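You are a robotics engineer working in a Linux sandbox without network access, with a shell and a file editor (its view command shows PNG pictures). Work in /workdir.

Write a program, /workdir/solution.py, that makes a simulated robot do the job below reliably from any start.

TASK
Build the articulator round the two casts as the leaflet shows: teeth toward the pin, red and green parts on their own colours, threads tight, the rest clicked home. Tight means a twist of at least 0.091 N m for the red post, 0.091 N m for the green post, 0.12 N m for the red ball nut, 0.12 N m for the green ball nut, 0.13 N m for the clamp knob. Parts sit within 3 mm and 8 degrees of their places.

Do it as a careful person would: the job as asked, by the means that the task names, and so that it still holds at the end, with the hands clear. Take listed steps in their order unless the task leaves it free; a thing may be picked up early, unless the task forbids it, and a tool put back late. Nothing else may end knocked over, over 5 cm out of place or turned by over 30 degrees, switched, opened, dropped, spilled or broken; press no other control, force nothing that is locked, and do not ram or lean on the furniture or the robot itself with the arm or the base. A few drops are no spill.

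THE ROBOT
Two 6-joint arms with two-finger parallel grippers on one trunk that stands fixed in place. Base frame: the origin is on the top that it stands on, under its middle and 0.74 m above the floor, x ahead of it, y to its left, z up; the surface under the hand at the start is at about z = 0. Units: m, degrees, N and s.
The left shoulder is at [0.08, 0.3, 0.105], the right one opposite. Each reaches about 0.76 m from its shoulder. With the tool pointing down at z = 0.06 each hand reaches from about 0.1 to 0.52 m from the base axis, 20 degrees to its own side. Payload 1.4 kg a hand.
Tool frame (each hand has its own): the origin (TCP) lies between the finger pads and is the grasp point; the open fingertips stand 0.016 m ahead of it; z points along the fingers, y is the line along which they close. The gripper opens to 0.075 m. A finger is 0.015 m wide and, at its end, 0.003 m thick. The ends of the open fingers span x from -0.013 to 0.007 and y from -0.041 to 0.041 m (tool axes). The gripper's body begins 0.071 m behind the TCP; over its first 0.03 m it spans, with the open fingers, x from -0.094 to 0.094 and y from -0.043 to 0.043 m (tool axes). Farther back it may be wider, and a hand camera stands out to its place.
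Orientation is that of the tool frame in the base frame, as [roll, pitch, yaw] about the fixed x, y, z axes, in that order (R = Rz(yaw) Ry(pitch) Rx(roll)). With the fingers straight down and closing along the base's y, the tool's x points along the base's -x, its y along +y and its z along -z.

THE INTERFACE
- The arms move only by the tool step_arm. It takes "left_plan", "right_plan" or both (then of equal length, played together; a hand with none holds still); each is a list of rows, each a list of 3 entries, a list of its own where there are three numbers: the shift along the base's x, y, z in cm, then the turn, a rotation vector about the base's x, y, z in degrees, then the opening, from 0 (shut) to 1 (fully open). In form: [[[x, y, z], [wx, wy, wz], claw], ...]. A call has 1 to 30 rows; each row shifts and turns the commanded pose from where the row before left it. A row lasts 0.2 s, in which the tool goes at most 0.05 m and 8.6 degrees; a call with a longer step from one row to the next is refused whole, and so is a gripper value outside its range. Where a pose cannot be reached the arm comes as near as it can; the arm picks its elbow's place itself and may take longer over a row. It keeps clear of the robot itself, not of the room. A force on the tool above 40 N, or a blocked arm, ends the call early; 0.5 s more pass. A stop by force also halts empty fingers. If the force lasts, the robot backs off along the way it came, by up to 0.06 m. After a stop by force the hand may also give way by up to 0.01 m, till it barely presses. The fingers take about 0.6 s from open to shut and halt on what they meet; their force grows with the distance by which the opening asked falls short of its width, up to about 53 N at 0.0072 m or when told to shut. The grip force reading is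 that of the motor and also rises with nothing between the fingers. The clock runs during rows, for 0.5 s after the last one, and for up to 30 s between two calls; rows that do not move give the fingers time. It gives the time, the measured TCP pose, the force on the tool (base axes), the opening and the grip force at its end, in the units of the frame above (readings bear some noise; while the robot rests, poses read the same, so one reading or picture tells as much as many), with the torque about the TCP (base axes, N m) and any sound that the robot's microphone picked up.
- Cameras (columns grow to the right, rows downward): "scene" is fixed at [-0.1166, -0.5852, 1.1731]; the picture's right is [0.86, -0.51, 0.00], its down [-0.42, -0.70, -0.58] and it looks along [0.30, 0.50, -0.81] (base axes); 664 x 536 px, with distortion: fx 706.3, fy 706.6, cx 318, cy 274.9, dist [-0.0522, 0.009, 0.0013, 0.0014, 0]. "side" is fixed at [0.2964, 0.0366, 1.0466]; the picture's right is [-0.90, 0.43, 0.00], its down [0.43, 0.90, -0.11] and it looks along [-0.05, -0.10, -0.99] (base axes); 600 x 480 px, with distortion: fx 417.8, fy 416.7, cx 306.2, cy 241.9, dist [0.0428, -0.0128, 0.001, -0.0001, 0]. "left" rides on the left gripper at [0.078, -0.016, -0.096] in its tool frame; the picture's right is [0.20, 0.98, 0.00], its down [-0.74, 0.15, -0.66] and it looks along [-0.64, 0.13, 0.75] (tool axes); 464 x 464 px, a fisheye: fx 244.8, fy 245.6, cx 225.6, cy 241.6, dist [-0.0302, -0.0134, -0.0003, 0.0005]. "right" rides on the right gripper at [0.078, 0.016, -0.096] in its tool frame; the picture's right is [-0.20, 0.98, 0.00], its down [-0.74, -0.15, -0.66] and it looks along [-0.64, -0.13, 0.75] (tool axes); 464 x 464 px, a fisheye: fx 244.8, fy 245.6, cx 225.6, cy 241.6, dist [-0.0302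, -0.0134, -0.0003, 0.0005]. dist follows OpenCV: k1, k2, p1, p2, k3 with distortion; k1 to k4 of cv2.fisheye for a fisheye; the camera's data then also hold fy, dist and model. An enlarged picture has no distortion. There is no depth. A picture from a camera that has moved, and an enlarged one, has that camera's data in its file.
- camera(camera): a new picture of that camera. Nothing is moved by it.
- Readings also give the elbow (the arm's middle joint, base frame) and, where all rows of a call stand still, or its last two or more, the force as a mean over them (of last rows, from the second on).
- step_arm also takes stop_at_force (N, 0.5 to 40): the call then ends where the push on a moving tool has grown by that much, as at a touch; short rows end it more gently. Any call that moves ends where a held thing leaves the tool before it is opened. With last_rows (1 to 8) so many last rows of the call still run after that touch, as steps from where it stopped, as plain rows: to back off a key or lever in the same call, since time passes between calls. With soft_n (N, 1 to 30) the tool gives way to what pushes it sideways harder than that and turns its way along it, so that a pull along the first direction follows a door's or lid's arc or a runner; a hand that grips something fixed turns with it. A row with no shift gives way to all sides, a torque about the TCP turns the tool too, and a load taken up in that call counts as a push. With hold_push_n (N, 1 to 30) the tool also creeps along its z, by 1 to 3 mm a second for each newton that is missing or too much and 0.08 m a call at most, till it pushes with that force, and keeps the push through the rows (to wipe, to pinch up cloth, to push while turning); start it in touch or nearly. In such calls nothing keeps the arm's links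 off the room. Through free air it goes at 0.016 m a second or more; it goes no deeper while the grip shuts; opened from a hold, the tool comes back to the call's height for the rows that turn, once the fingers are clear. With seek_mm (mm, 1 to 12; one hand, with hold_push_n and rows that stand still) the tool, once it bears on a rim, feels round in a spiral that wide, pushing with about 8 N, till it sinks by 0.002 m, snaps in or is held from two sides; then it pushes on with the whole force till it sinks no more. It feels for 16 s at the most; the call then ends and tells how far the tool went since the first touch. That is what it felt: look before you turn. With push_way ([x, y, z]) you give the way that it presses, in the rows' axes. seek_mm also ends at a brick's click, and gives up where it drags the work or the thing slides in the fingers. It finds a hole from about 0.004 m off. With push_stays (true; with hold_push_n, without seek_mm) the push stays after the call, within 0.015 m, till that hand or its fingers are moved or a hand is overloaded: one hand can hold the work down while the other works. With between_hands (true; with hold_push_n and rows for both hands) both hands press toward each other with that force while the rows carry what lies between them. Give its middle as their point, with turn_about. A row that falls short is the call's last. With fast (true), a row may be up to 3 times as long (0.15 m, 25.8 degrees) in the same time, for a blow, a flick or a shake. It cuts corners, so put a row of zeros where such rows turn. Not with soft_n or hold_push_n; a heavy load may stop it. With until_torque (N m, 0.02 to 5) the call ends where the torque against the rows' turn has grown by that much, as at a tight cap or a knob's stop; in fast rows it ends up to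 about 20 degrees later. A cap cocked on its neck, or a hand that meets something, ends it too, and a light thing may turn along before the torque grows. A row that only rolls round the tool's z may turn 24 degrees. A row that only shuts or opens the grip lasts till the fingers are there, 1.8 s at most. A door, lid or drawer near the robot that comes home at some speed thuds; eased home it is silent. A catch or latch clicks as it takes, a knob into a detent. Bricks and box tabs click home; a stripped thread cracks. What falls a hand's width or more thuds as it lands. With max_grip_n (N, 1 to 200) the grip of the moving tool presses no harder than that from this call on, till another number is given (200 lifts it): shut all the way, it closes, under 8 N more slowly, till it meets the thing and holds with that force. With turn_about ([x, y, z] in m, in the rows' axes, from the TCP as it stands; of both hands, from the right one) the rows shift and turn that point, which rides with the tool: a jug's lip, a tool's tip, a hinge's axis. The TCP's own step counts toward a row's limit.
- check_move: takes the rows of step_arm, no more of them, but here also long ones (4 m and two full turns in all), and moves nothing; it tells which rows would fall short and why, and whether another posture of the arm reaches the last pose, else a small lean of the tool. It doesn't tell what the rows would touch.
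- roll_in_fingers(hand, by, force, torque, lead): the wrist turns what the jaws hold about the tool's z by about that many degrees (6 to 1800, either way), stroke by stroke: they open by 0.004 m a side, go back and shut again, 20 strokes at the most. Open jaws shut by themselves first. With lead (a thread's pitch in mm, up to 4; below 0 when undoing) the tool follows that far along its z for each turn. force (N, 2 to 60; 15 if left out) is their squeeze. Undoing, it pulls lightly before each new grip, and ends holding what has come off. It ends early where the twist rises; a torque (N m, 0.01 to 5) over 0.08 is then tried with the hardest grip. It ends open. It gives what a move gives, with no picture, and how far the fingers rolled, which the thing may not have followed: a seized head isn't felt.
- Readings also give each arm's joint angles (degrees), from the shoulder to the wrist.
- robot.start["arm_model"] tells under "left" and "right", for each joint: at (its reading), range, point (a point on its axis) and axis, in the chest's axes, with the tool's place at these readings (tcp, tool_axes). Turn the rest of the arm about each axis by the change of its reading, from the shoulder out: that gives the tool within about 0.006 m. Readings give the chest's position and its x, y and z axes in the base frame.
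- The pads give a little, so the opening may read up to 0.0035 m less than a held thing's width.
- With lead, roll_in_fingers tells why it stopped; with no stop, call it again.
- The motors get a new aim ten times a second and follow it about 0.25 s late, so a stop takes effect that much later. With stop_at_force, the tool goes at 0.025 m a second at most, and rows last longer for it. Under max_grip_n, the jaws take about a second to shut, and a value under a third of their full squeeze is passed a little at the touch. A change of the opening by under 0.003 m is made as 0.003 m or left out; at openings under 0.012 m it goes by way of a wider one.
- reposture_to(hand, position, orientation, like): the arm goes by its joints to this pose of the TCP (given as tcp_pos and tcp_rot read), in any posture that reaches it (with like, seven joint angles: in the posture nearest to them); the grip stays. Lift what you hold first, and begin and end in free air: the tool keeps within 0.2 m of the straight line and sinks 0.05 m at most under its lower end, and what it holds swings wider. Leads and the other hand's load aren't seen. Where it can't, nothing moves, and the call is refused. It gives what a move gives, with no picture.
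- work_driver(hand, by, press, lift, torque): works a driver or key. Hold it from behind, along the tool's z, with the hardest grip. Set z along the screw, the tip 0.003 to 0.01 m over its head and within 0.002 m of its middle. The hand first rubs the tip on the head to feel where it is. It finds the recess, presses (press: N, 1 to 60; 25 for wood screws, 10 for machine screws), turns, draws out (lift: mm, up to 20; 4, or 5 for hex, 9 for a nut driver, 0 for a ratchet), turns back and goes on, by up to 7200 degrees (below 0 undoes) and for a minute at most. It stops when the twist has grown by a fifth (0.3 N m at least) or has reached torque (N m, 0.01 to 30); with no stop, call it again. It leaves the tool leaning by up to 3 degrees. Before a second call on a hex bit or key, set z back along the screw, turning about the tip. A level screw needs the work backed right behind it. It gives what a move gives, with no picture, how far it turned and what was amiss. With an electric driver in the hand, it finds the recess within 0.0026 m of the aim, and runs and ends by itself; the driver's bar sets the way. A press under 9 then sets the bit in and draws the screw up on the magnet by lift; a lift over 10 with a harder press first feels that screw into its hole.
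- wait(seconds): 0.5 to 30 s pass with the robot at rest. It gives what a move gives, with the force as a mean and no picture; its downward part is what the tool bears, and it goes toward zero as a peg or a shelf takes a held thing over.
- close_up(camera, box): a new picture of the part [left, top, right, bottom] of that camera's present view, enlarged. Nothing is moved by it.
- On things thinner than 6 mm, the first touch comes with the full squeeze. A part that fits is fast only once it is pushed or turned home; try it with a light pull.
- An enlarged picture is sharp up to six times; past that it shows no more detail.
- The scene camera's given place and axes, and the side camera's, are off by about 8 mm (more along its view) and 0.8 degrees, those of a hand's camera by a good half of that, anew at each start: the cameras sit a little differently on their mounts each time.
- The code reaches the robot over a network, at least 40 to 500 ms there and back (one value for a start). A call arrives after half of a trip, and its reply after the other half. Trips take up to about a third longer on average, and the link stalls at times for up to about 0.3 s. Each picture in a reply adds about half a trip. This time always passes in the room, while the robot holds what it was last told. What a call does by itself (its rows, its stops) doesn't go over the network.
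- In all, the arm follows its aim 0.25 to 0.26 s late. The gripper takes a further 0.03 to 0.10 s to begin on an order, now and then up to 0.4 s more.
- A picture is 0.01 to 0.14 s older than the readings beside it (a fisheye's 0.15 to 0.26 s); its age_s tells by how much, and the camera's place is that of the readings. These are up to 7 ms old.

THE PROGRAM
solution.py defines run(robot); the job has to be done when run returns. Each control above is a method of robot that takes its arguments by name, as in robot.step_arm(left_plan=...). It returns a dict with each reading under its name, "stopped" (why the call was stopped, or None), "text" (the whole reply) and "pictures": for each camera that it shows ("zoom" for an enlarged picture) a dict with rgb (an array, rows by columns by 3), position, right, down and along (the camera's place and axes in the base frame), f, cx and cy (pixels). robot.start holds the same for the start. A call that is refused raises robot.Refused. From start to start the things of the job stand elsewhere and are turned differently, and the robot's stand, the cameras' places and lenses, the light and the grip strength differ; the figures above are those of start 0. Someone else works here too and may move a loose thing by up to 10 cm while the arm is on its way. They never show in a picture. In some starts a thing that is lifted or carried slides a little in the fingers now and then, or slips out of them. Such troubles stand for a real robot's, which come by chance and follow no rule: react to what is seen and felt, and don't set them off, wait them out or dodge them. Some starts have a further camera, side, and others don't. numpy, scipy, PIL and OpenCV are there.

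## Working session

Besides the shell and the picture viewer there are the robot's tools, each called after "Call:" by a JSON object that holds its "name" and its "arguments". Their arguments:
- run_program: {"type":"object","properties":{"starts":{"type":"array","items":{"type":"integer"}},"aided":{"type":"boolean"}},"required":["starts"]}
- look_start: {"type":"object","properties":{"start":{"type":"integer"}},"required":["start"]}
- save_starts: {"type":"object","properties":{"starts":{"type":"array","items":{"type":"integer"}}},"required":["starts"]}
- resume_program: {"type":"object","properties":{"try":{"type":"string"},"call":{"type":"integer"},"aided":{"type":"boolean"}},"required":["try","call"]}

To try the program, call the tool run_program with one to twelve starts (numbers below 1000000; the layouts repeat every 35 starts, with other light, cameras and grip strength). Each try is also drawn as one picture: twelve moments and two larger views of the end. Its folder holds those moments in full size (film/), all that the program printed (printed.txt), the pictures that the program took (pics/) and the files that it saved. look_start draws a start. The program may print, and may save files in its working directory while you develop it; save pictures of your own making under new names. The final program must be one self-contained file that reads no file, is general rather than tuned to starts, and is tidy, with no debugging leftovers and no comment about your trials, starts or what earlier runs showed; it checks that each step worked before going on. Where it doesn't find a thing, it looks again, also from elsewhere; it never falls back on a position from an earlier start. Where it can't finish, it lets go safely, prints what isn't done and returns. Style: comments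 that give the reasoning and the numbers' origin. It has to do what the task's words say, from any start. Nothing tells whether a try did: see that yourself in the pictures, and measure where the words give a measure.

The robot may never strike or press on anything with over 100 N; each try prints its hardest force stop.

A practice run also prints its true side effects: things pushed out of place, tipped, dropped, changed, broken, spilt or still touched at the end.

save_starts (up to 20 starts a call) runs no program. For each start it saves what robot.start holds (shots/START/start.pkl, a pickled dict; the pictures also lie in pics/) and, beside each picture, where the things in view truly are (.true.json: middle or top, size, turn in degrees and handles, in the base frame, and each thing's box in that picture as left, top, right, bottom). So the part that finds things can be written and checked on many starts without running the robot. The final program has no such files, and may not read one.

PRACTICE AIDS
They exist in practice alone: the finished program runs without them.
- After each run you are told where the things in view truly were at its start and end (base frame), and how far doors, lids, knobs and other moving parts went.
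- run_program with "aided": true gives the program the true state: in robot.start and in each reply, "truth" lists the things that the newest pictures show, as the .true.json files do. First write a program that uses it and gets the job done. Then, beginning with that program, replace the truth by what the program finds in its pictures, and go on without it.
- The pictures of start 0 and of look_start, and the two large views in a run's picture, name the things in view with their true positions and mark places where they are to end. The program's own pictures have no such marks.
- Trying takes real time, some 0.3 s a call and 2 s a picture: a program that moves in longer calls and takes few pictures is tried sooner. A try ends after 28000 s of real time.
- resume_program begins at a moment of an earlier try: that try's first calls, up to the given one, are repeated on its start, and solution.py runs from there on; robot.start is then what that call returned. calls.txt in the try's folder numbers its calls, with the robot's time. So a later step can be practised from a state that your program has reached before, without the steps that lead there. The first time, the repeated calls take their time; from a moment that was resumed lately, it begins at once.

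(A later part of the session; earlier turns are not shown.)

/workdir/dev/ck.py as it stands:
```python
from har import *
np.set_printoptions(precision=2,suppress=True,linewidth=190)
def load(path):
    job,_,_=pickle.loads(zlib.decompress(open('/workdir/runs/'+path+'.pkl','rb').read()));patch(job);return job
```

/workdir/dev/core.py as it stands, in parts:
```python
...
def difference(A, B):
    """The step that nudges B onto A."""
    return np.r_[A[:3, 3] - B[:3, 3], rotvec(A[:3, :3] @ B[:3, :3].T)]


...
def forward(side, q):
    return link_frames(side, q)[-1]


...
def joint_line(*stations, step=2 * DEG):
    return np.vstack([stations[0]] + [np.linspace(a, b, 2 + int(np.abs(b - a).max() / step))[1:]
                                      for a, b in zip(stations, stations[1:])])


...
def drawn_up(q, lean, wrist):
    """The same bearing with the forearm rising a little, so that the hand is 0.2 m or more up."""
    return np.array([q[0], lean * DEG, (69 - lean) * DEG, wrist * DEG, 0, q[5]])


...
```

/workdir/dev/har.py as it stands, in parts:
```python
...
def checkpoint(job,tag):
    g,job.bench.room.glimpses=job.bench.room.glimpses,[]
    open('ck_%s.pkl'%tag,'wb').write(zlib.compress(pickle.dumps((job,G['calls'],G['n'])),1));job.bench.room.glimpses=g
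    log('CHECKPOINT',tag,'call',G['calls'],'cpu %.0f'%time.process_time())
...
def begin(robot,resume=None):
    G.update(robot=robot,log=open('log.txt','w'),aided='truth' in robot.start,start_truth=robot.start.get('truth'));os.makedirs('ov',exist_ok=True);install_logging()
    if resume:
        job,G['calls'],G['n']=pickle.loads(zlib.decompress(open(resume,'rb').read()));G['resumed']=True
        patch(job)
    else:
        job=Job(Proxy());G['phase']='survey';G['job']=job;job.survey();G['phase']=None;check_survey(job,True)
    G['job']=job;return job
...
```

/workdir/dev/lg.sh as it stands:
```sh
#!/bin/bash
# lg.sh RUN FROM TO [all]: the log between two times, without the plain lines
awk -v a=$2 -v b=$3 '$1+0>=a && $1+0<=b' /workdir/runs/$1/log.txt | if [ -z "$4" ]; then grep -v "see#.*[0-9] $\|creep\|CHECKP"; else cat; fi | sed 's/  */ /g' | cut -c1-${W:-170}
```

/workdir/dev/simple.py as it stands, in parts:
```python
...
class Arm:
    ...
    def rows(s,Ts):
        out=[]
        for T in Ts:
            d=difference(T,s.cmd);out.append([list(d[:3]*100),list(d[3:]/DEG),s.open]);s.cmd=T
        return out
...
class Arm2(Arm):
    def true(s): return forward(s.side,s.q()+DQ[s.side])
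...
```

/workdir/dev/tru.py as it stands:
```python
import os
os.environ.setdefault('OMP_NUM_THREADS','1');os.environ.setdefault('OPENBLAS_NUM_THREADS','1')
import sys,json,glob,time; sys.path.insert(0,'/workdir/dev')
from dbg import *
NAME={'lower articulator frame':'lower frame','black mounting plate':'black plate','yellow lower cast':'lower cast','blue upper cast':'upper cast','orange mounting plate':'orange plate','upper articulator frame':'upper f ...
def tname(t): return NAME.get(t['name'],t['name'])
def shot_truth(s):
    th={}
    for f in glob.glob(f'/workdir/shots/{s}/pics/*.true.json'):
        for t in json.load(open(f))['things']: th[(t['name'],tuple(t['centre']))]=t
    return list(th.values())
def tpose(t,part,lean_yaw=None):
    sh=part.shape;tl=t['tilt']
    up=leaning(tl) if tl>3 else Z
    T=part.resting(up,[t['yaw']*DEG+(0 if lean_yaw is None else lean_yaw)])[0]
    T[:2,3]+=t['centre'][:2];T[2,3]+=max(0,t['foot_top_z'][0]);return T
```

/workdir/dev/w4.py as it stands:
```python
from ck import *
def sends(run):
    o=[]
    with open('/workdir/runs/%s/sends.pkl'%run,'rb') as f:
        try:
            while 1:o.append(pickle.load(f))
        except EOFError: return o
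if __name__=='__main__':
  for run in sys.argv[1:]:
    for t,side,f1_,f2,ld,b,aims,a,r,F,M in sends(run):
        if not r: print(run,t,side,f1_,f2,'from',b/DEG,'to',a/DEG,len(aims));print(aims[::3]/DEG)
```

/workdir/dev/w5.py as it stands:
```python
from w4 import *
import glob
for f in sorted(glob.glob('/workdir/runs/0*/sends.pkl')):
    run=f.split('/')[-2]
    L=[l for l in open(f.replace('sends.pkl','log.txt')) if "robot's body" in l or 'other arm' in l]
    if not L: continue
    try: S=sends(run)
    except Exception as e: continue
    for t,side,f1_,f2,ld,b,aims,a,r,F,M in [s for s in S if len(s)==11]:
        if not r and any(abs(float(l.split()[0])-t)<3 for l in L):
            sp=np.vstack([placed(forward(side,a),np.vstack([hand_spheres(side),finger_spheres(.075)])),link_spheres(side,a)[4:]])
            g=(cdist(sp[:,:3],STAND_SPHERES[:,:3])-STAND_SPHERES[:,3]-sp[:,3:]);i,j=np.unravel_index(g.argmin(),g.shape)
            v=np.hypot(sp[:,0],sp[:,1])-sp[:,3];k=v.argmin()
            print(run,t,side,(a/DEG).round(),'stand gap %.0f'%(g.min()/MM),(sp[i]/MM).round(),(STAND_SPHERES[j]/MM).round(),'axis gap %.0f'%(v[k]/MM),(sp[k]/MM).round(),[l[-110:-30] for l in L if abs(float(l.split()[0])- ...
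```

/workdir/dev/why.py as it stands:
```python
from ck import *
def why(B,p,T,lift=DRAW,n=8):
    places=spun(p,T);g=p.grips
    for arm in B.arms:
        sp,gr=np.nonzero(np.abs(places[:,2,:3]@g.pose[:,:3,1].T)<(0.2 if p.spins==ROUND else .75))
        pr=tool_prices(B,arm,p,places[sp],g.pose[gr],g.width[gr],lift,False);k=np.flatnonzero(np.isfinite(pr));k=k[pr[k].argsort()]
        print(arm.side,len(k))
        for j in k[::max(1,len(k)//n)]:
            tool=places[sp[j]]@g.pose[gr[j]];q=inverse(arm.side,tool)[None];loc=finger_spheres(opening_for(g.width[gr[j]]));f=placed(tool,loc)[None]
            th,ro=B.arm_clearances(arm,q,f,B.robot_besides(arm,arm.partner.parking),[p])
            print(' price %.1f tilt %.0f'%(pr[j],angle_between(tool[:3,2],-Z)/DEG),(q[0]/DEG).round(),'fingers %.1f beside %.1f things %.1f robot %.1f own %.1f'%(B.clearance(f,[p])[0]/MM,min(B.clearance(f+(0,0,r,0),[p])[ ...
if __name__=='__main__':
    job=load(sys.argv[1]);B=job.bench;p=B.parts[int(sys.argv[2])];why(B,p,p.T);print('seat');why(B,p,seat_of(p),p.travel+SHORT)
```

View /workdir/runs/032_start16/film.png

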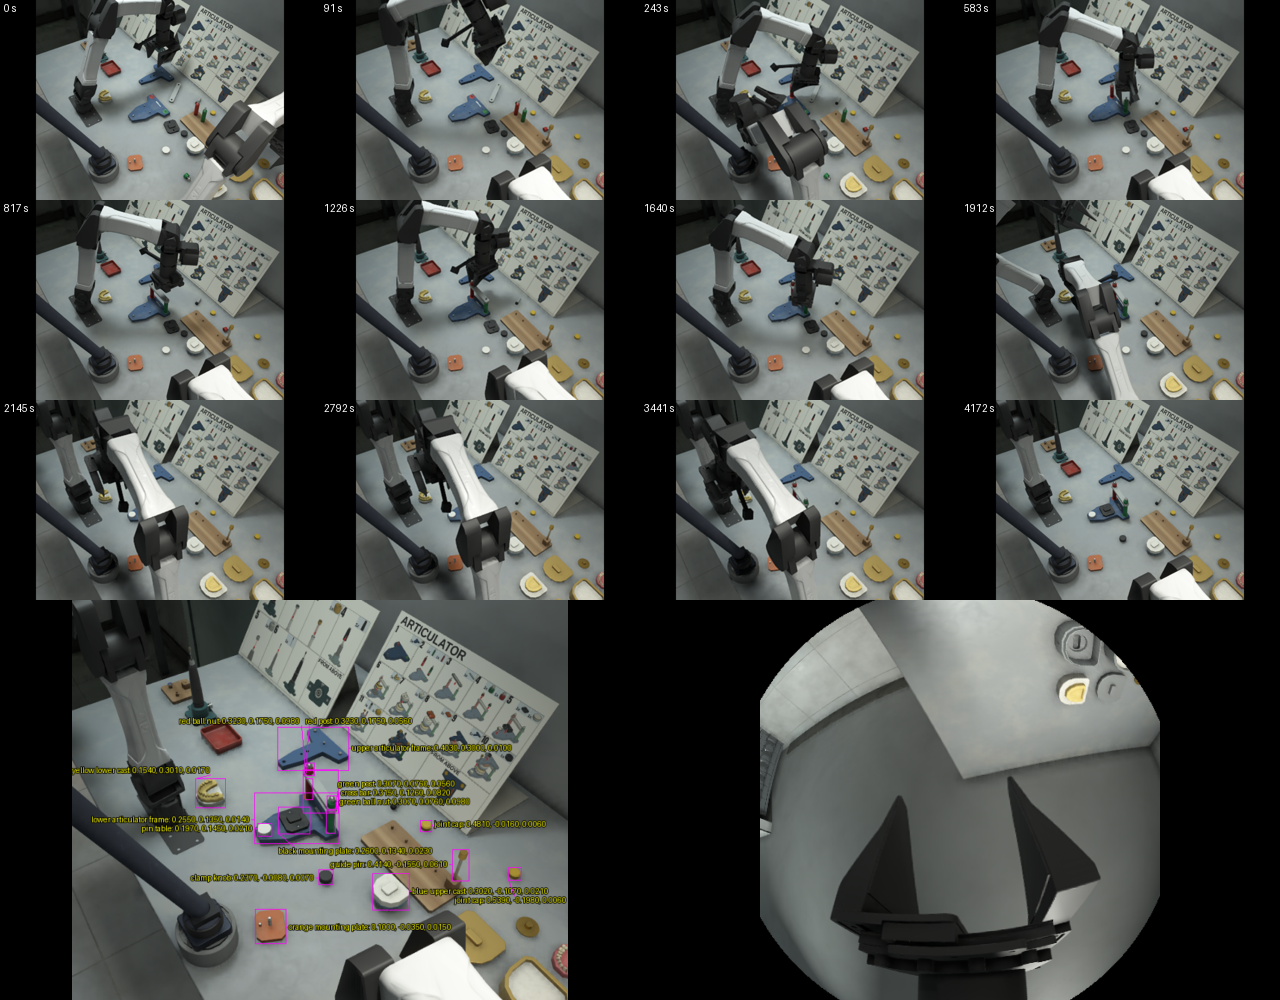

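```bash
cd /workdir; python3 - <<'E'
import json,glob,numpy as np
for s in range(35):
    th={}
    for f in glob.glob(f'shots/{s}/pics/*.true.json')+glob.glob(f'shots/{s}/*.true.json'):
        j=json.load(open(f))
        for t in (j if isinstance(j,list) else j.get('things',j.get('truth',[]))): th[(t['name'],tuple(np.round(t['centre'],2)))]=t
    o=[]
    for t in th.values():
        c=np.array(t['centre']);dl=np.hypot(c[0]-.06,c[1]-.3);dr=np.hypot(c[0]-.06,c[1]+.3);d0=np.hypot(c[0],c[1])
        if min(dl,dr)<.17 or d0<.17 or min(dl,dr)>.46: o.append('%s(%.0f,%.0f|%.0f y%d)'%(t['name'][:16],c[0]*1e3,c[1]*1e3,min(dl,dr)*1e3,t.get('yaw',0)))
    print(s,'; '.join(o))
E
```

```text
0 black mounting p(155,236|115 y43); joint cap(155,10|305 y154)
1 black mounting p(165,193|150 y-86); orange mounting (33,-125|177 y-180); cross bar(437,7|477 y-90); clamp knob(174,175|169 y-76); joint cap(134,-172|148 y62)
2 yellow lower cas(159,162|170 y-87); blue upper cast(132,-39|271 y34); cross bar(470,32|490 y96); pin table(488,-23|510 y-130); joint cap(490,-74|486 y-121)
3 yellow lower cas(66,-127|173 y-172); orange mounting (146,-409|139 y168); pin table(59,-468|168 y-50); joint cap(473,-608|515 y54)
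4 black mounting p(116,-41|265 y-7); yellow lower cas(108,105|201 y94); pin table(170,-332|115 y2); green ball nut(186,-210|155 y168)
5 yellow lower cas(176,359|130 y-92); orange mounting (142,4|307 y80); red ball nut(445,42|463 y-75); clamp knob(109,-122|185 y85); joint cap(490,-7|520 y-102)
6 yellow lower cas(120,-160|152 y-56); orange mounting (185,-289|125 y68); pin table(558,-615|589 y-176); clamp knob(495,-561|507 y-172)
7 black mounting p(158,287|99 y108); yellow lower cas(112,438|147 y41); blue upper cast(142,79|236 y5); pin table(474,9|506 y-3); joint cap(496,146|462 y-38)
8 black mounting p(79,129|172 y-104); pin table(471,43|485 y-129)
9 blue upper cast(135,58|253 y-170); cross bar(476,-47|487 y83)
10 black mounting p(130,46|263 y10); yellow lower cas(182,268|126 y-78); orange mounting (95,-156|148 y166); pin table(472,-2|508 y-6); red ball nut(202,-240|154 y94); joint cap(549,-222|495 y-163); joint cap(476,-92|465 y68)
11 yellow lower cas(88,136|166 y16); orange mounting (207,-242|158 y-82); cross bar(459,-12|492 y-46); pin table(456,13|489 y14); joint cap(569,-361|513 y-178)
12 black mounting p(213,359|164 y-104); joint cap(149,-74|243 y124); joint cap(64,124|176 y-81)
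13 yellow lower cas(177,389|147 y60); pin table(161,-21|297 y69); joint cap(474,19|500 y-101)
14 black mounting p(169,314|110 y-57); blue upper cast(118,28|278 y-68)
15 black mounting p(85,162|140 y161); yellow lower cas(114,14|291 y48); cross bar(458,-8|494 y-160); pin table(212,-314|153 y-162)
16 yellow lower cas(154,301|94 y-98); orange mounting (100,-35|268 y-116); joint cap(539,-198|490 y43); joint cap(481,-16|508 y-100)
17 black mounting p(107,120|186 y-125); blue upper cast(221,-251|168 y-118); orange mounting (40,-151|150 y-59); clamp knob(129,44|265 y-20)
18 black mounting p(88,100|202 y161); blue upper cast(144,-171|154 y-90); orange mounting (210,-265|154 y-106); cross bar(463,-65|467 y90); pin table(456,-25|482 y-54); red ball nut(165,32|288 y-81); joint cap(164,-339|111 y147)
19 yellow lower cas(94,-123|180 y-52); orange mounting (107,-457|164 y-90)
20 yellow lower cas(-14,152|165 y-15); orange mounting (54,-137|163 y156); clamp knob(151,-251|103 y129)
21 yellow lower cas(90,105|197 y78); orange mounting (166,-304|106 y-23)
22 black mounting p(206,256|152 y-119); yellow lower cas(159,403|143 y111); blue upper cast(82,-81|220 y62); cross bar(488,-37|502 y97); red ball nut(447,51|460 y174); clamp knob(134,104|210 y-139)
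23 black mounting p(196,252|144 y89); blue upper cast(142,-51|262 y2); red ball nut(494,60|496 y66); clamp knob(496,12|523 y-68)
24 black mounting p(54,137|163 y94); yellow lower cas(185,206|156 y166); blue upper cast(112,-111|196 y178); clamp knob(164,-214|135 y-1); joint cap(444,16|478 y173)
25 black mounting p(168,290|108 y103); orange mounting (89,106|196 y49); joint cap(91,5|297 y-146)
26 yellow lower cas(154,338|101 y-96); blue upper cast(575,-190|527 y155); green ball nut(471,-36|488 y132); joint cap(127,-73|237 y146)
27 black mounting p(94,160|144 y177); blue upper cast(563,-303|503 y103); cross bar(470,55|478 y113); joint cap(465,-61|470 y-36)
28 black mounting p(112,104|203 y166); yellow lower cas(172,261|119 y21); blue upper cast(159,-215|130 y-145); clamp knob(426,-17|463 y44)
29 yellow lower cas(132,171|148 y178); cross bar(456,-46|470 y136); pin table(496,-149|461 y-147); green ball nut(190,-342|137 y-155); joint cap(189,-244|141 y134)
30 yellow lower cas(143,442|164 y-80); blue upper cast(95,91|212 y154); pin table(569,-29|577 y59); green ball nut(461,24|487 y107); joint cap(488,91|476 y-135); joint cap(141,199|129 y43)
31 black mounting p(103,42|262 y-139); yellow lower cas(192,207|161 y-5); blue upper cast(56,-149|151 y-40)
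32 black mounting p(72,-113|187 y69); yellow lower cas(124,12|295 y-109); pin table(134,-256|86 y-23); clamp knob(481,-492|463 y112)
33 black mounting p(102,10|293 y-84); yellow lower cas(13,121|185 y-131); orange mounting (84,-84|217 y-63)
34 black mounting p(139,85|229 y96); blue upper cast(74,-126|175 y131); pin table(583,-227|528 y-80); clamp knob(470,-67|472 y-12)
```

```bash
cd /workdir/dev; python3 w5.py | cut -c1-260; grep -h "robot's body" ../runs/032_start27/log.txt | head -3; ls ../runs/*/ck_01.pkl | sed 's/.*runs.//;s/.ck_01.pkl//' | tr '\n' ' '
```

```text
028_start0 193.3 left [  3. -25. 141.  67.  10. -41.] stand gap 20 [143. 297. 115.  14.] [ 60. 300. 100.  50.] axis gap 212 [128. 197. 180.  23.] as far as the arm can: row 15 (row 15: the arm would meet the robot's body; shor
028_start0 206.8 left [  0. -24. 143.  67.  11. -42.] stand gap 12 [135. 291. 108.  14.] [ 60. 300. 100.  50.] axis gap 204 [121. 192. 175.  23.] as far as the arm can: row 16 (row 16: the arm would meet the robot's body; shor
028_start20 405.1 left [-100.  -22.  144.   59.    3.  -90.] stand gap 37 [-2. 97. 92. 14.] [-26.   0.  80.  50.] axis gap 46 [ 22.  85. 197.  42.] d as far as the arm can: row 5 (row 5: the arm would meet the robot's body; shor
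028_start8 626.5 left [-51.   6. 120.  53.   0.  11.] stand gap 85 [164. 187. 136.  23.] [ 60. 300. 100.  50.] axis gap 183 [174.  92.  92.  14.] ched as far as the arm can: row 1 (row 1: the arm would meet the other arm; shor
030_start0 979.4 left [-80.  -5. 132.  33. -43. -71.] stand gap 3 [55. 22. 65. 23.] [-16.   0.  50.  50.] axis gap 36 [55. 22. 65. 23.] d as far as the arm can: row 3 (row 3: the arm would meet the robot's body; shor
030_start0 996.6 left [-81.  -5. 132.  34. -42. -72.] stand gap -1 [51. 21. 66. 23.] [-16.   0.  50.  50.] axis gap 32 [51. 21. 66. 23.] d as far as the arm can: row 3 (row 3: the arm would meet the robot's body; shor
030_start0 2379.7 left [-79.  40.  67.  64.   3. -68.] stand gap 40 [  93. -204.  122.   14.] [  60. -300.  100.   50.] axis gap 72 [114.  20. 340.  43.] d as far as the arm can: row 5 (row 5: the arm would meet the robot's body; shor
030_start0 2387.2 left [-79.  44.  58.  80.   3. -68.] stand gap 59 [  90. -184.  126.   14.] [  60. -300.  100.   50.] axis gap 73 [116.  11. 338.  43.] ched as far as the arm can: row 3 (row 3: the arm would meet the other arm; shor
030_start13 829.1 left [-70. -42. 152.  43. -41. -50.] stand gap 51 [ 60. 177.  69.  23.] [ 60. 300.  60.  50.] axis gap 138 [121. 132. 232.  42.] (the readings are from after the stop) (hand on the robot's body); the commanded
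030_start20 399.4 right [ 95.  28.  78.  68.  -4. -62.] stand gap 27 [ 12.  65. 117.   8.] [-26.   0.  80.  50.] axis gap -2 [ 35.  18. 347.  42.] ched as far as the arm can: row 5 (row 5: the arm would meet the other arm; shor
030_start20 404.8 left [ 98. -26.  94.  81.   3.  -4.] stand gap 78 [ 68. 243. 263.  45.] [ 60. 300. 100.  50.] axis gap 153 [ 76. 182. 397.  45.] ched as far as the arm can: row 4 (row 4: the arm would meet the other arm; shor
030_start20 411.3 right [ 95.  28.  80.  64.  -4. -62.] stand gap 27 [ 17.  65. 119.  10.] [-26.   0.  80.  50.] axis gap -3 [ 35.  17. 343.  42.] ached as far as the arm can: row 1 (row 1: the arm would meet the other arm; sho
030_start20 420.0 right [ 95.  28.  80.  64.  -4. -62.] stand gap 27 [ 17.  65. 119.  10.] [-26.   0.  80.  50.] axis gap -3 [ 35.  18. 342.  42.] ched as far as the arm can: row 1 (row 1: the arm would meet the other arm; shor
030_start8 462.4 left [-80.  43.  56.  74.  -5. -53.] stand gap 56 [ 113. -199.  138.   14.] [  60. -300.  100.   50.] axis gap 70 [112.  14. 344.  43.] ched as far as the arm can: row 5 (row 5: the arm would meet the other arm; shor
031_start14 192.8 right [ 89. -20. 106.  27.   9.  57.] stand gap 9 [-42. -11. 320.  23.] [-96.   0. 290.  30.] axis gap 13 [ -3. -24. 344.  11.] as far as the arm can: row 30 (row 30: the arm would meet the robot's body; shor
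032_start17 1816.4 right [ 85.  33.  81.  53. -15. -59.] stand gap 26 [ 68. 215. 128.  14.] [ 60. 300. 100.  50.] axis gap 42 [ 84.  -3. 333.  42.] d as far as the arm can: row 5 (row 5: the arm would meet the robot's body; shor
032_start18 3270.4 right [-70.   1. 144.  61. -19.  22.] stand gap 13 [ 112. -340.   18.    3.] [  60. -300.   20.   50.] axis gap 284 [  69. -324.  369.   47.] d as far as the arm can: row 1 (row 1: the arm would meet the robot's body; shor
032_start18 3284.8 right [-70.   2. 144.  62. -19.  21.] stand gap 13 [ 112. -340.   18.    3.] [  60. -300.   20.   50.] axis gap 288 [  69. -326.  281.   45.] d as far as the arm can: row 1 (row 1: the arm would meet the robot's body; shor
032_start18 3285.8 right [-70.   2. 144.  62. -19.  21.] stand gap 12 [ 112. -340.   18.    3.] [  60. -300.   20.   50.] axis gap 288 [  69. -326.  281.   45.] d as far as the arm can: row 1 (row 1: the arm would meet the robot's body; shor
032_start18 3286.9 right [-70.   2. 144.  62. -19.  21.] stand gap 12 [ 112. -340.   18.    3.] [  60. -300.   20.   50.] axis gap 288 [  69. -326.  281.   45.] d as far as the arm can: row 1 (row 1: the arm would meet the robot's body; shor
032_start18 3288.0 right [-70.   2. 144.  62. -19.  21.] stand gap 12 [ 112. -340.   18.    3.] [  60. -300.   20.   50.] axis gap 288 [  69. -326.  281.   45.] d as far as the arm can: row 1 (row 1: the arm would meet the robot's body; shor
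032_start27 1896.8 right [ 86.  15. 115.   4.  -0.   2.] stand gap 11 [64. 23. 63. 23.] [-16.   0.  50.  50.] axis gap 43 [ 82. -18. 275.  41.] d as far as the arm can: row 1 (row 1: the arm would meet the robot's body; shor
032_start27 1924.3 right [ 85.  15. 114.   5.  -1.   2.] stand gap 11 [63. 24. 64. 23.] [-16.   0.  50.  50.] axis gap 43 [ 82. -16. 276.  41.] d as far as the arm can: row 1 (row 1: the arm would meet the robot's body; shor
032_start27 1950.0 right [ 86.  15. 115.   5.  -1.   3.] stand gap 8 [59. 23. 65. 23.] [-16.   0.  50.  50.] axis gap 41 [59. 23. 65. 23.] d as far as the arm can: row 1 (row 1: the arm would meet the robot's body; shor
032_start27 1977.2 right [ 86.  15. 114.   5.  -1.   3.] stand gap 8 [60. 24. 65. 23.] [-16.   0.  50.  50.] axis gap 41 [ 80. -17. 277.  41.] d as far as the arm can: row 1 (row 1: the arm would meet the robot's body; shor
032_start27 2004.4 right [ 86.  15. 115.   5.  -1.   3.] stand gap 9 [61. 24. 63. 23.] [-16.   0.  50.  50.] axis gap 42 [ 81. -16. 275.  41.] d as far as the arm can: row 1 (row 1: the arm would meet the robot's body; shor
1895.9      >> right hand out of reach, approached as far as the arm can: row 1 (row 1: the arm would meet the robot's body; short by 0.004 m and 0.0 degrees)
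1923.4      >> right hand out of reach, approached as far as the arm can: row 1 (row 1: the arm would meet the robot's body; short by 0.006 m and 0.0 degrees)
1949.2      >> right hand out of reach, approached as far as the arm can: row 1 (row 1: the arm would meet the robot's body; short by 0.008 m and 1.0 degrees)
018_start0 018_start20 019_start0 019_start20 022_start0 022_start13 022_start20 030_start0 030_start11 030_start13 030_start3 031_start1 031_start10 031_start14 031_start2 031_start4 031_start5 031_start6 031_start7 031_start9 032_start15 032_start16 032_start17 032_start18 032_start19 032_start21 032_start23 032_start24 032_start25 032_start26 032_start27 
```

```bash
cd /workdir/dev; python3 why.py 032_start19/ck_fail 6 | head -30; W=200 ./lg.sh 032_start19 1740 1830
```

```text
left 36
 price 0.7 tilt 8 [-70.  49.  59.  67.   4.  31.] fingers 3.0 beside 8.0 things 20.0 robot 88.9 own 5.0
 price 0.7 tilt 14 [-69.  42.  69.  61. -12. -57.] fingers 2.8 beside 7.8 things 20.0 robot 98.9 own 5.0
 price 0.8 tilt 7 [-67.  48.  60.  68.  -6. -55.] fingers -1.3 beside -0.1 things 10.8 robot 99.7 own 5.0
 price 0.9 tilt 22 [-72.  38.  77.  54. -19. -59.] fingers 2.3 beside 7.3 things 20.0 robot 98.1 own 5.0
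 price 1.1 tilt 14 [-79.  35.  87.  53. -13. 113.] fingers 2.5 beside 7.5 things 20.0 robot 83.7 own 5.0
 price 1.1 tilt 29 [-75.  35.  83.  47. -26. -60.] fingers 1.7 beside 6.7 things 13.0 robot 88.1 own 5.0
 price 1.3 tilt 38 [-63.  25. 103.  21.  23.  32.] fingers 0.8 beside 5.8 things 17.1 robot 95.0 own 5.0
 price 1.5 tilt 7 [-77.  37.  81.  59.  -6. 115.] fingers 3.2 beside 8.2 things 20.0 robot 92.6 own 5.0
 price 2.3 tilt 1 [-74.  40.  75.  65.   1. 118.] fingers 1.4 beside 6.4 things 20.0 robot 95.8 own 5.0
right 58
 price 0.1 tilt 1 [ 51.   6. 122.  51.  -1. -28.] fingers 3.5 beside 8.5 things 20.0 robot 76.3 own 5.0
 price 0.1 tilt 1 [ 38.   4. 126.  51.  -0.  49.] fingers -11.1 beside -11.1 things 0.8 robot 88.9 own 5.0
 price 0.1 tilt 8 [ 34.  10. 121.  55.  -6.  45.] fingers -12.6 beside -13.2 things -7.1 robot 90.6 own 5.0
 price 0.2 tilt 7 [  62.   -8.  139.   47.    7. -107.] fingers 0.8 beside 5.8 things 20.0 robot 84.6 own 5.0
 price 0.2 tilt 15 [ 45.  -7. 134.  40.  -9. -32.] fingers 2.5 beside 7.5 things 20.0 robot 61.3 own 5.0
 price 0.4 tilt 22 [ 42. -13. 140.  34. -14. -35.] fingers 1.9 beside 6.9 things 20.0 robot 56.2 own 5.0
 price 0.6 tilt 30 [ 37. -18. 146.  29. -20. -37.] fingers 1.4 beside 6.4 things 20.0 robot 55.2 own 5.0
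 price 0.7 tilt 31 [ 26.  28. 107.  70. -18.  34.] fingers -12.6 beside -14.0 things -1.4 robot 95.8 own 5.0
 price 1.0 tilt 1 [  56.   -7.  135.   52.   -1. -113.] fingers 3.8 beside 8.8 things 16.0 robot 85.1 own 5.0
seat
left 24
 price 2.8 tilt 38 [-69.  52.  56.  35.   6.   8.] fingers -12.2 beside -11.4 things -2.3 robot 99.9 own 5.0
 price 2.8 tilt 38 [-69.  53.  55.  35.   6.   8.] fingers -12.2 beside -12.1 things -2.5 robot 99.8 own 5.0
 price 2.9 tilt 38 [-69.  54.  54.  35.   6.   8.] fingers -11.9 beside -12.1 things -3.0 robot 99.6 own 5.0
 price 2.9 tilt 38 [-69.  54.  53.  35.   6.   8.] fingers -11.6 beside -12.1 things -3.7 robot 99.6 own 5.0
 price 3.1 tilt 45 [-68.  45.  73.  18.   8.   8.] fingers -11.7 beside -12.2 things -3.3 robot 99.3 own 5.0
 price 3.1 tilt 45 [-68.  45.  72.  18.   8.   7.] fingers -10.4 beside -12.2 things -4.2 robot 99.4 own 5.0
 price 3.2 tilt 45 [-68.  46.  71.  18.   8.   7.] fingers -12.1 beside -11.6 things -4.3 robot 99.5 own 5.0
 price 3.4 tilt 45 [-68.  47.  71.  18.   8.   7.] fingers -12.1 beside -10.4 things -4.3 robot 99.6 own 5.0
1752.4 stroke = 40 left -25 push 12 lim 0.31 0.40 0.45
1752.4 see_articulator = right True yaw -78.5
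1769.7 stroke = 40 left -33 push 12 lim 0.31 0.35 0.37
1769.7 see_articulator = right True yaw -78.7
1773.5 see_articulator = right True yaw -78.8
1773.5 tighten = turned 2193
1773.5 TRUE green ball nut rel [49.8 56.0 98.0] yaw -49 tilt 0 z [86.0 111.0] frame [254.0 -261.0] -78.0
1773.5 ===== black plate
1773.5 plan black plate NONE 0.2s
1773.5 give_way [223.8 -127.3 0.2]
1773.5 plan black plate NONE 0.2s
1773.5 give_way [223.8 -127.3 0.2]
1773.5 plan black plate NONE 0.2s
1773.5 plan pin table right final=False tilt 0>0 take[-0.0 0.0 1.4] q[ 53 11 118 51 0 -95]>[ 65 18 108 53 0 95] 1.3s
1784.1 travel = right p[273.7 -87.4 51.8] F[1.6 0.1 4.0] Mz-0.10 w38.4
1784.1 pick pin table
1791.0 close_in = J2 0.71 rest [0.8 0.1 0.2] tilt 0.5 p[277.0 -86.2 20.7] F[3.1 1.8 0.6] Mz0.02 w38.4
1797.0 set_down pin table
1803.9 travel = right p[163.3 27.2 52.2] F[-2.0 -7.8 -2.0] Mz0.08 w26.2
1808.2 sink = p[162.9 21.9 19.6] F[-0.9 -2.4 3.9] Mz-0.01 w26.2
1812.3 plan black plate NONE 0.2s
1812.3 give_way [223.8 -127.3 0.2]
1812.3 plan black plate NONE 0.2s
1812.3 SETBACK black plate, attempt 1: no hand can take the black plate
1812.3 clear_hands 
1821.8 find black plate
1827.3 travel = right p[186.5 -160.7 256.9] F[3.8 -0.5 4.9] Mz0.09 w38.2
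1827.3 admit right black plate 0.67 at [224.0 -127.8 6.7]
1827.3 plan black plate NONE 0.3s
1827.3 SETBACK black plate, attempt 2: no hand can take the black plate
1827.3 clear_hands 
```

```bash
cd /workdir/dev; sed -i 's/def why(B,p,T,lift=DRAW,n=8)/def why(B,p,T,lift=DRAW,n=int(os.environ.get("N",8)))/' why.py; N=60 python3 why.py 032_start19/ck_fail 6 | awk '/^seat/{f=1} f' | awk '/^right/{g=1} g' | head -70; python3 - <<'E'
import json,glob,numpy as np
o=[]
for s in range(35):
    for f in glob.glob(f'../shots/{s}/pics/*.true.json')+glob.glob(f'../shots/{s}/*.true.json'):
        j=json.load(open(f));t=[t for t in (j if isinstance(j,list) else j.get('things',j.get('truth',[]))) if t['name'].startswith('lower art')]
        if t: o.append('%d:(%.0f,%.0f,%d)'%(s,t[0]['centre'][0]*1e3,t[0]['centre'][1]*1e3,t[0]['yaw']));break
print(' '.join(o))
E
```

```text
right 398
 price 0.2 tilt 0 [ 10.  -0. 126.  54.   0.  -1.] fingers -14.0 beside -11.5 things -2.0 robot 41.0 own 5.0
 price 0.2 tilt 0 [ 10.   0. 127.  53.   0.  -1.] fingers -14.0 beside -14.0 things -4.2 robot 41.3 own 5.0
 price 0.2 tilt 0 [ -2.  -9. 134.  55.   0.  77.] fingers -9.3 beside -7.8 things 2.9 robot 84.3 own 5.0
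 price 0.2 tilt 0 [ -2.  -8. 135.  53.   0.  77.] fingers -10.4 beside -9.3 things 1.0 robot 84.5 own 5.0
 price 0.2 tilt 0 [ 23.  -9. 134.  55.   0. -78.] fingers -9.3 beside -8.1 things 2.7 robot 84.2 own 5.0
 price 0.2 tilt 0 [ 23.  -9. 135.  53.   0. -78.] fingers -10.6 beside -9.3 things 0.7 robot 84.4 own 5.0
 price 0.2 tilt 8 [ 10.   7. 120.  60.   0.  -1.] fingers -14.0 beside -14.0 things -6.2 robot 51.1 own 5.0
 price 0.2 tilt 8 [ 10.   8. 121.  59.   0.  -1.] fingers -14.0 beside -14.0 things -8.7 robot 50.0 own 5.0
 price 0.2 tilt 7 [ 10.  -7. 134.  45.  -0.  -1.] fingers -14.0 beside -14.0 things -5.2 robot 28.8 own 5.0
 price 0.2 tilt 7 [ 10.  -8. 133.  47.  -0.  -1.] fingers -13.7 beside -14.0 things -1.5 robot 29.0 own 5.0
 price 0.2 tilt 7 [ -8.  -6. 133.  55.  -7.  71.] fingers -10.3 beside -10.3 things 1.2 robot 85.3 own 5.0
 price 0.2 tilt 7 [ -8.  -6. 135.  54.  -7.  71.] fingers -11.7 beside -11.1 things -2.2 robot 85.5 own 5.0
 price 0.2 tilt 8 [ 29.  -7. 134.  55.   7. -72.] fingers -10.2 beside -10.2 things 1.1 robot 85.1 own 5.0
 price 0.2 tilt 8 [ 28.  -6. 135.  53.   7. -73.] fingers -12.2 beside -11.6 things -2.1 robot 85.4 own 5.0
 price 0.2 tilt 8 [ 28.  -6. 136.  52.   7. -73.] fingers -12.2 beside -12.2 things -2.2 robot 85.5 own 5.0
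 price 0.2 tilt 7 [ 16. -10. 136.  54.  -7. -85.] fingers -10.4 beside -8.2 things 2.1 robot 83.9 own 5.0
 price 0.3 tilt 8 [  5. -11. 134.  56.   7.  84.] fingers -7.1 beside -6.6 things 5.5 robot 83.7 own 5.0
 price 0.3 tilt 8 [  4. -10. 136.  53.   7.  83.] fingers -11.9 beside -10.3 things 0.4 robot 84.1 own 5.0
 price 0.3 tilt 15 [ 10.  15. 113.  67.   0.  -0.] fingers -14.0 beside -14.0 things -5.6 robot 55.0 own 5.0
 price 0.3 tilt 15 [ 10.  15. 115.  65.   0.  -0.] fingers -14.0 beside -14.0 things -9.4 robot 54.9 own 5.0
 price 0.3 tilt 15 [ 10. -14. 140.  39.  -0.  -1.] fingers -11.7 beside -10.2 things 0.5 robot 16.5 own 5.0
 price 0.3 tilt 15 [ 10. -16. 139.  41.  -0.  -1.] fingers -10.8 beside -9.2 things 6.2 robot 14.7 own 5.0
 price 0.4 tilt 15 [-13.  -2. 132.  56. -14.  65.] fingers -11.3 beside -8.7 things -0.9 robot 86.7 own 5.0
 price 0.4 tilt 15 [-13.  -2. 134.  54. -14.  66.] fingers -11.7 beside -11.6 things -2.3 robot 86.9 own 5.0
 price 0.4 tilt 15 [ 34.  -3. 133.  56.  14. -66.] fingers -11.8 beside -9.5 things -1.2 robot 86.5 own 5.0
 price 0.4 tilt 15 [ 34.  -2. 134.  54.  14. -67.] fingers -12.2 beside -12.1 things -2.3 robot 86.7 own 5.0
 price 0.4 tilt 15 [  9. -11. 134.  57. -15. -92.] fingers -6.3 beside -6.1 things 10.7 robot 83.7 own 5.0
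 price 0.4 tilt 15 [ 10. -10. 135.  55. -15. -91.] fingers -11.3 beside -7.1 things 6.6 robot 83.9 own 5.0
 price 0.4 tilt 15 [ 11. -11. 134.  57.  15.  90.] fingers -6.5 beside -6.3 things 10.9 robot 83.7 own 5.0
 price 0.4 tilt 15 [ 11. -11. 135.  56.  15.  90.] fingers -9.6 beside -6.5 things 8.4 robot 83.8 own 5.0
 price 0.4 tilt 23 [ 11.  22. 107.  73.   0.  -0.] fingers -14.0 beside -14.0 things -8.7 robot 58.2 own 5.0
 price 0.4 tilt 23 [ 11.  23. 109.  71.   0.  -0.] fingers -14.0 beside -14.0 things -10.8 robot 59.0 own 5.0
 price 0.5 tilt 22 [ 10. -22. 146.  34.  -0.  -1.] fingers -12.5 beside -8.2 things 7.4 robot 8.8 own 5.0
 price 0.5 tilt 22 [ 10. -24. 146.  36.  -0.  -1.] fingers -5.5 beside -1.2 things 14.1 robot 4.8 own 5.0
 price 0.5 tilt 22 [-18.   3. 131.  58. -20.  59.] fingers -11.5 beside -11.5 things -1.4 robot 88.4 own 5.0
 price 0.5 tilt 22 [-17.   3. 132.  56. -20.  60.] fingers -11.7 beside -11.6 things -2.5 robot 88.5 own 5.0
 price 0.5 tilt 23 [ 39.   2. 132.  57.  20. -60.] fingers -12.2 beside -12.2 things -1.3 robot 88.2 own 5.0
 price 0.5 tilt 23 [ 38.   3. 133.  55.  20. -61.] fingers -12.1 beside -12.2 things -3.2 robot 88.4 own 5.0
 price 0.5 tilt 22 [  3.  -9. 133.  60. -22. -99.] fingers -7.7 beside -6.3 things 6.1 robot 84.3 own 5.0
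 price 0.5 tilt 22 [  3.  -9. 134.  58. -22. -98.] fingers -11.7 beside -9.2 things 4.0 robot 84.4 own 5.0
 price 0.5 tilt 23 [ 18.  -9. 133.  59.  22.  98.] fingers -7.8 beside -6.5 things 5.7 robot 84.2 own 5.0
 price 0.5 tilt 23 [ 17.  -9. 135.  57.  22.  97.] fingers -12.0 beside -9.4 things 3.8 robot 84.3 own 5.0
 price 0.7 tilt 30 [ 10. -31. 153.  28.  -0.  -1.] fingers -2.0 beside -1.5 things 17.0 robot 7.4 own 5.0
 price 0.7 tilt 30 [ 10. -32. 152.  31.  -0.  -1.] fingers -1.5 beside 3.1 things 20.0 robot 1.5 own 5.0
 price 0.7 tilt 30 [-22.   9. 129.  60. -25.  54.] fingers -11.6 beside -10.7 things -2.8 robot 90.3 own 5.0
 price 0.8 tilt 30 [-21.   9. 130.  58. -25.  54.] fingers -11.6 beside -11.6 things -2.5 robot 90.4 own 5.0
 price 0.8 tilt 30 [ 43.   8. 130.  59.  25. -55.] fingers -12.2 beside -11.9 things -2.8 robot 90.0 own 5.0
 price 0.8 tilt 30 [ 42.   8. 131.  57.  25. -55.] fingers -12.1 beside -12.1 things -3.0 robot 90.2 own 5.0
 price 0.8 tilt 30 [  -3.   -6.  133.   61.  -29. -106.] fingers -11.7 beside -10.4 things -1.1 robot 85.4 own 5.0
 price 0.8 tilt 30 [  -2.   -6.  134.   59.  -29. -105.] fingers -11.6 beside -11.7 things -1.7 robot 85.5 own 5.0
 price 0.8 tilt 30 [ 24.  -6. 133.  61.  29. 105.] fingers -12.1 beside -8.8 things -1.6 robot 85.2 own 5.0
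 price 0.8 tilt 30 [ 23.  -6. 134.  59.  29. 104.] fingers -12.1 beside -12.1 things -1.0 robot 85.3 own 5.0
 price 0.9 tilt 37 [ 10. -39. 159.  23.  -1.  -1.] fingers -2.0 beside -1.5 things 20.0 robot 2.9 own 5.0
 price 0.9 tilt 37 [ 10. -41. 159.  25.  -1.  -1.] fingers -1.7 beside 1.0 things 20.0 robot -0.2 own 5.0
 price 0.9 tilt 37 [ 10. -43. 158.  28.  -1.  -1.] fingers 1.7 beside 6.7 things 20.0 robot -4.4 own 5.0
 price 1.0 tilt 37 [-24.  15. 128.  61. -30.  48.] fingers -10.8 beside -11.6 things -2.8 robot 92.2 own 5.0
 price 1.0 tilt 38 [ 46.  14. 128.  61.  30. -49.] fingers -12.2 beside -12.2 things -2.7 robot 92.0 own 5.0
 price 1.0 tilt 38 [ 45.  15. 129.  59.  30. -50.] fingers -8.8 beside -12.0 things -4.2 robot 92.1 own 5.0
 price 1.1 tilt 30 [ 11.  30. 103.  77.   0.  -0.] fingers -14.0 beside -14.0 things -16.0 robot 56.6 own 5.0
 price 1.2 tilt 30 [ 11.  30. 103.  78.   0.  -0.] fingers -14.0 beside -14.0 things -16.0 robot 56.7 own 5.0
 price 1.3 tilt 45 [ 10. -52. 165.  22.  -1.  -1.] fingers -1.5 beside 2.8 things 10.9 robot -3.3 own 5.0
 price 1.4 tilt 30 [ 11.  30. 101.  79.   0.  -0.] fingers -14.0 beside -14.0 things -12.1 robot 56.8 own 5.0
 price 1.8 tilt 38 [ 28.  -2. 133.  62.  35. 112.] fingers -12.0 beside -12.1 things -4.1 robot 86.7 own 5.0
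 price 2.1 tilt 37 [  -8.   -1.  133.   63.  -35. -113.] fingers -11.7 beside -11.6 things -3.5 robot 86.9 own 5.0
 price 2.2 tilt 38 [ 30.  -2. 131.  65.  35. 113.] fingers -12.2 beside -12.1 things -2.5 robot 86.7 own 5.0
 price 2.5 tilt 37 [  -9.   -2.  131.   65.  -35. -114.] fingers -11.6 beside -11.6 things -2.8 robot 86.9 own 5.0
 price 2.8 tilt 38 [11. 37. 99. 82.  0. -0.] fingers -14.0 beside -14.0 things -16.0 robot 55.3 own 5.0
0:(300,130,-90) 1:(182,37,-154) 2:(286,50,-89) 3:(300,-270,-90) 4:(271,-75,-93) 5:(300,130,-90) 6:(313,-267,-91) 7:(287,219,-92) 8:(281,135,-90) 9:(276,30,-91) 10:(276,24,86) 11:(310,-80,-84) 12:(277,239,-89) 13:(330,238,-93) 14:(273,127,-92) 15:(300,-70,-90) 16:(259,140,-91) 17:(250,30,-90) 18:(329,-79,-87) 19:(253,-261,-79) 20:(218,-23,-98) 21:(285,-73,-89) 22:(309,132,-87) 23:(250,126,-4) 24:(210,77,-102) 25:(300,230,-90) 26:(302,132,-101) 27:(339,30,-94) 28:(300,30,-90) 29:(300,-70,-90) 30:(303,222,-87) 31:(265,-19,-91) 32:(300,-270,-90) 33:(308,-13,93) 34:(258,22,-91)
```

```bash
cd /workdir; cat > solution.py <<'E'
import sys; sys.path.insert(0,'/workdir/dev')
from har import *
def run(robot):
    job=begin(robot)
    checkpoint(job,'01')
    if os.getcwd().endswith('start8'):
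        B=job.bench;arm=B.arms[1]
        goal=np.array([86,17,115,0,0,2])*DEG
        path=joint_line(arm.wrist.q,drawn_up(goal,-10,60),goal,goal+np.array([10,0,0,0,0,0])*DEG,goal-np.array([20,0,0,0,0,0])*DEG,step=12*DEG)
        T=arm.aim;rows=[]
        for q in path[-30:]:
            n=forward('right',q);s=difference(n,T);T=n;rows.append([(s[:3]*100).tolist(),(s[3:]/DEG).tolist(),1])
        t=time.time();r=robot.check_move(right_plan=rows);print(time.time()-t,len(rows),r)
E
grep -rn "check_move" runs/*/calls.txt | head -3
```

```text
runs/005_start0/calls.txt:39:39 40.1 s check_move
runs/029_start0/calls.txt:3:3 10.8 s check_move
runs/029_start0/calls.txt:4:4 11.1 s check_move
```

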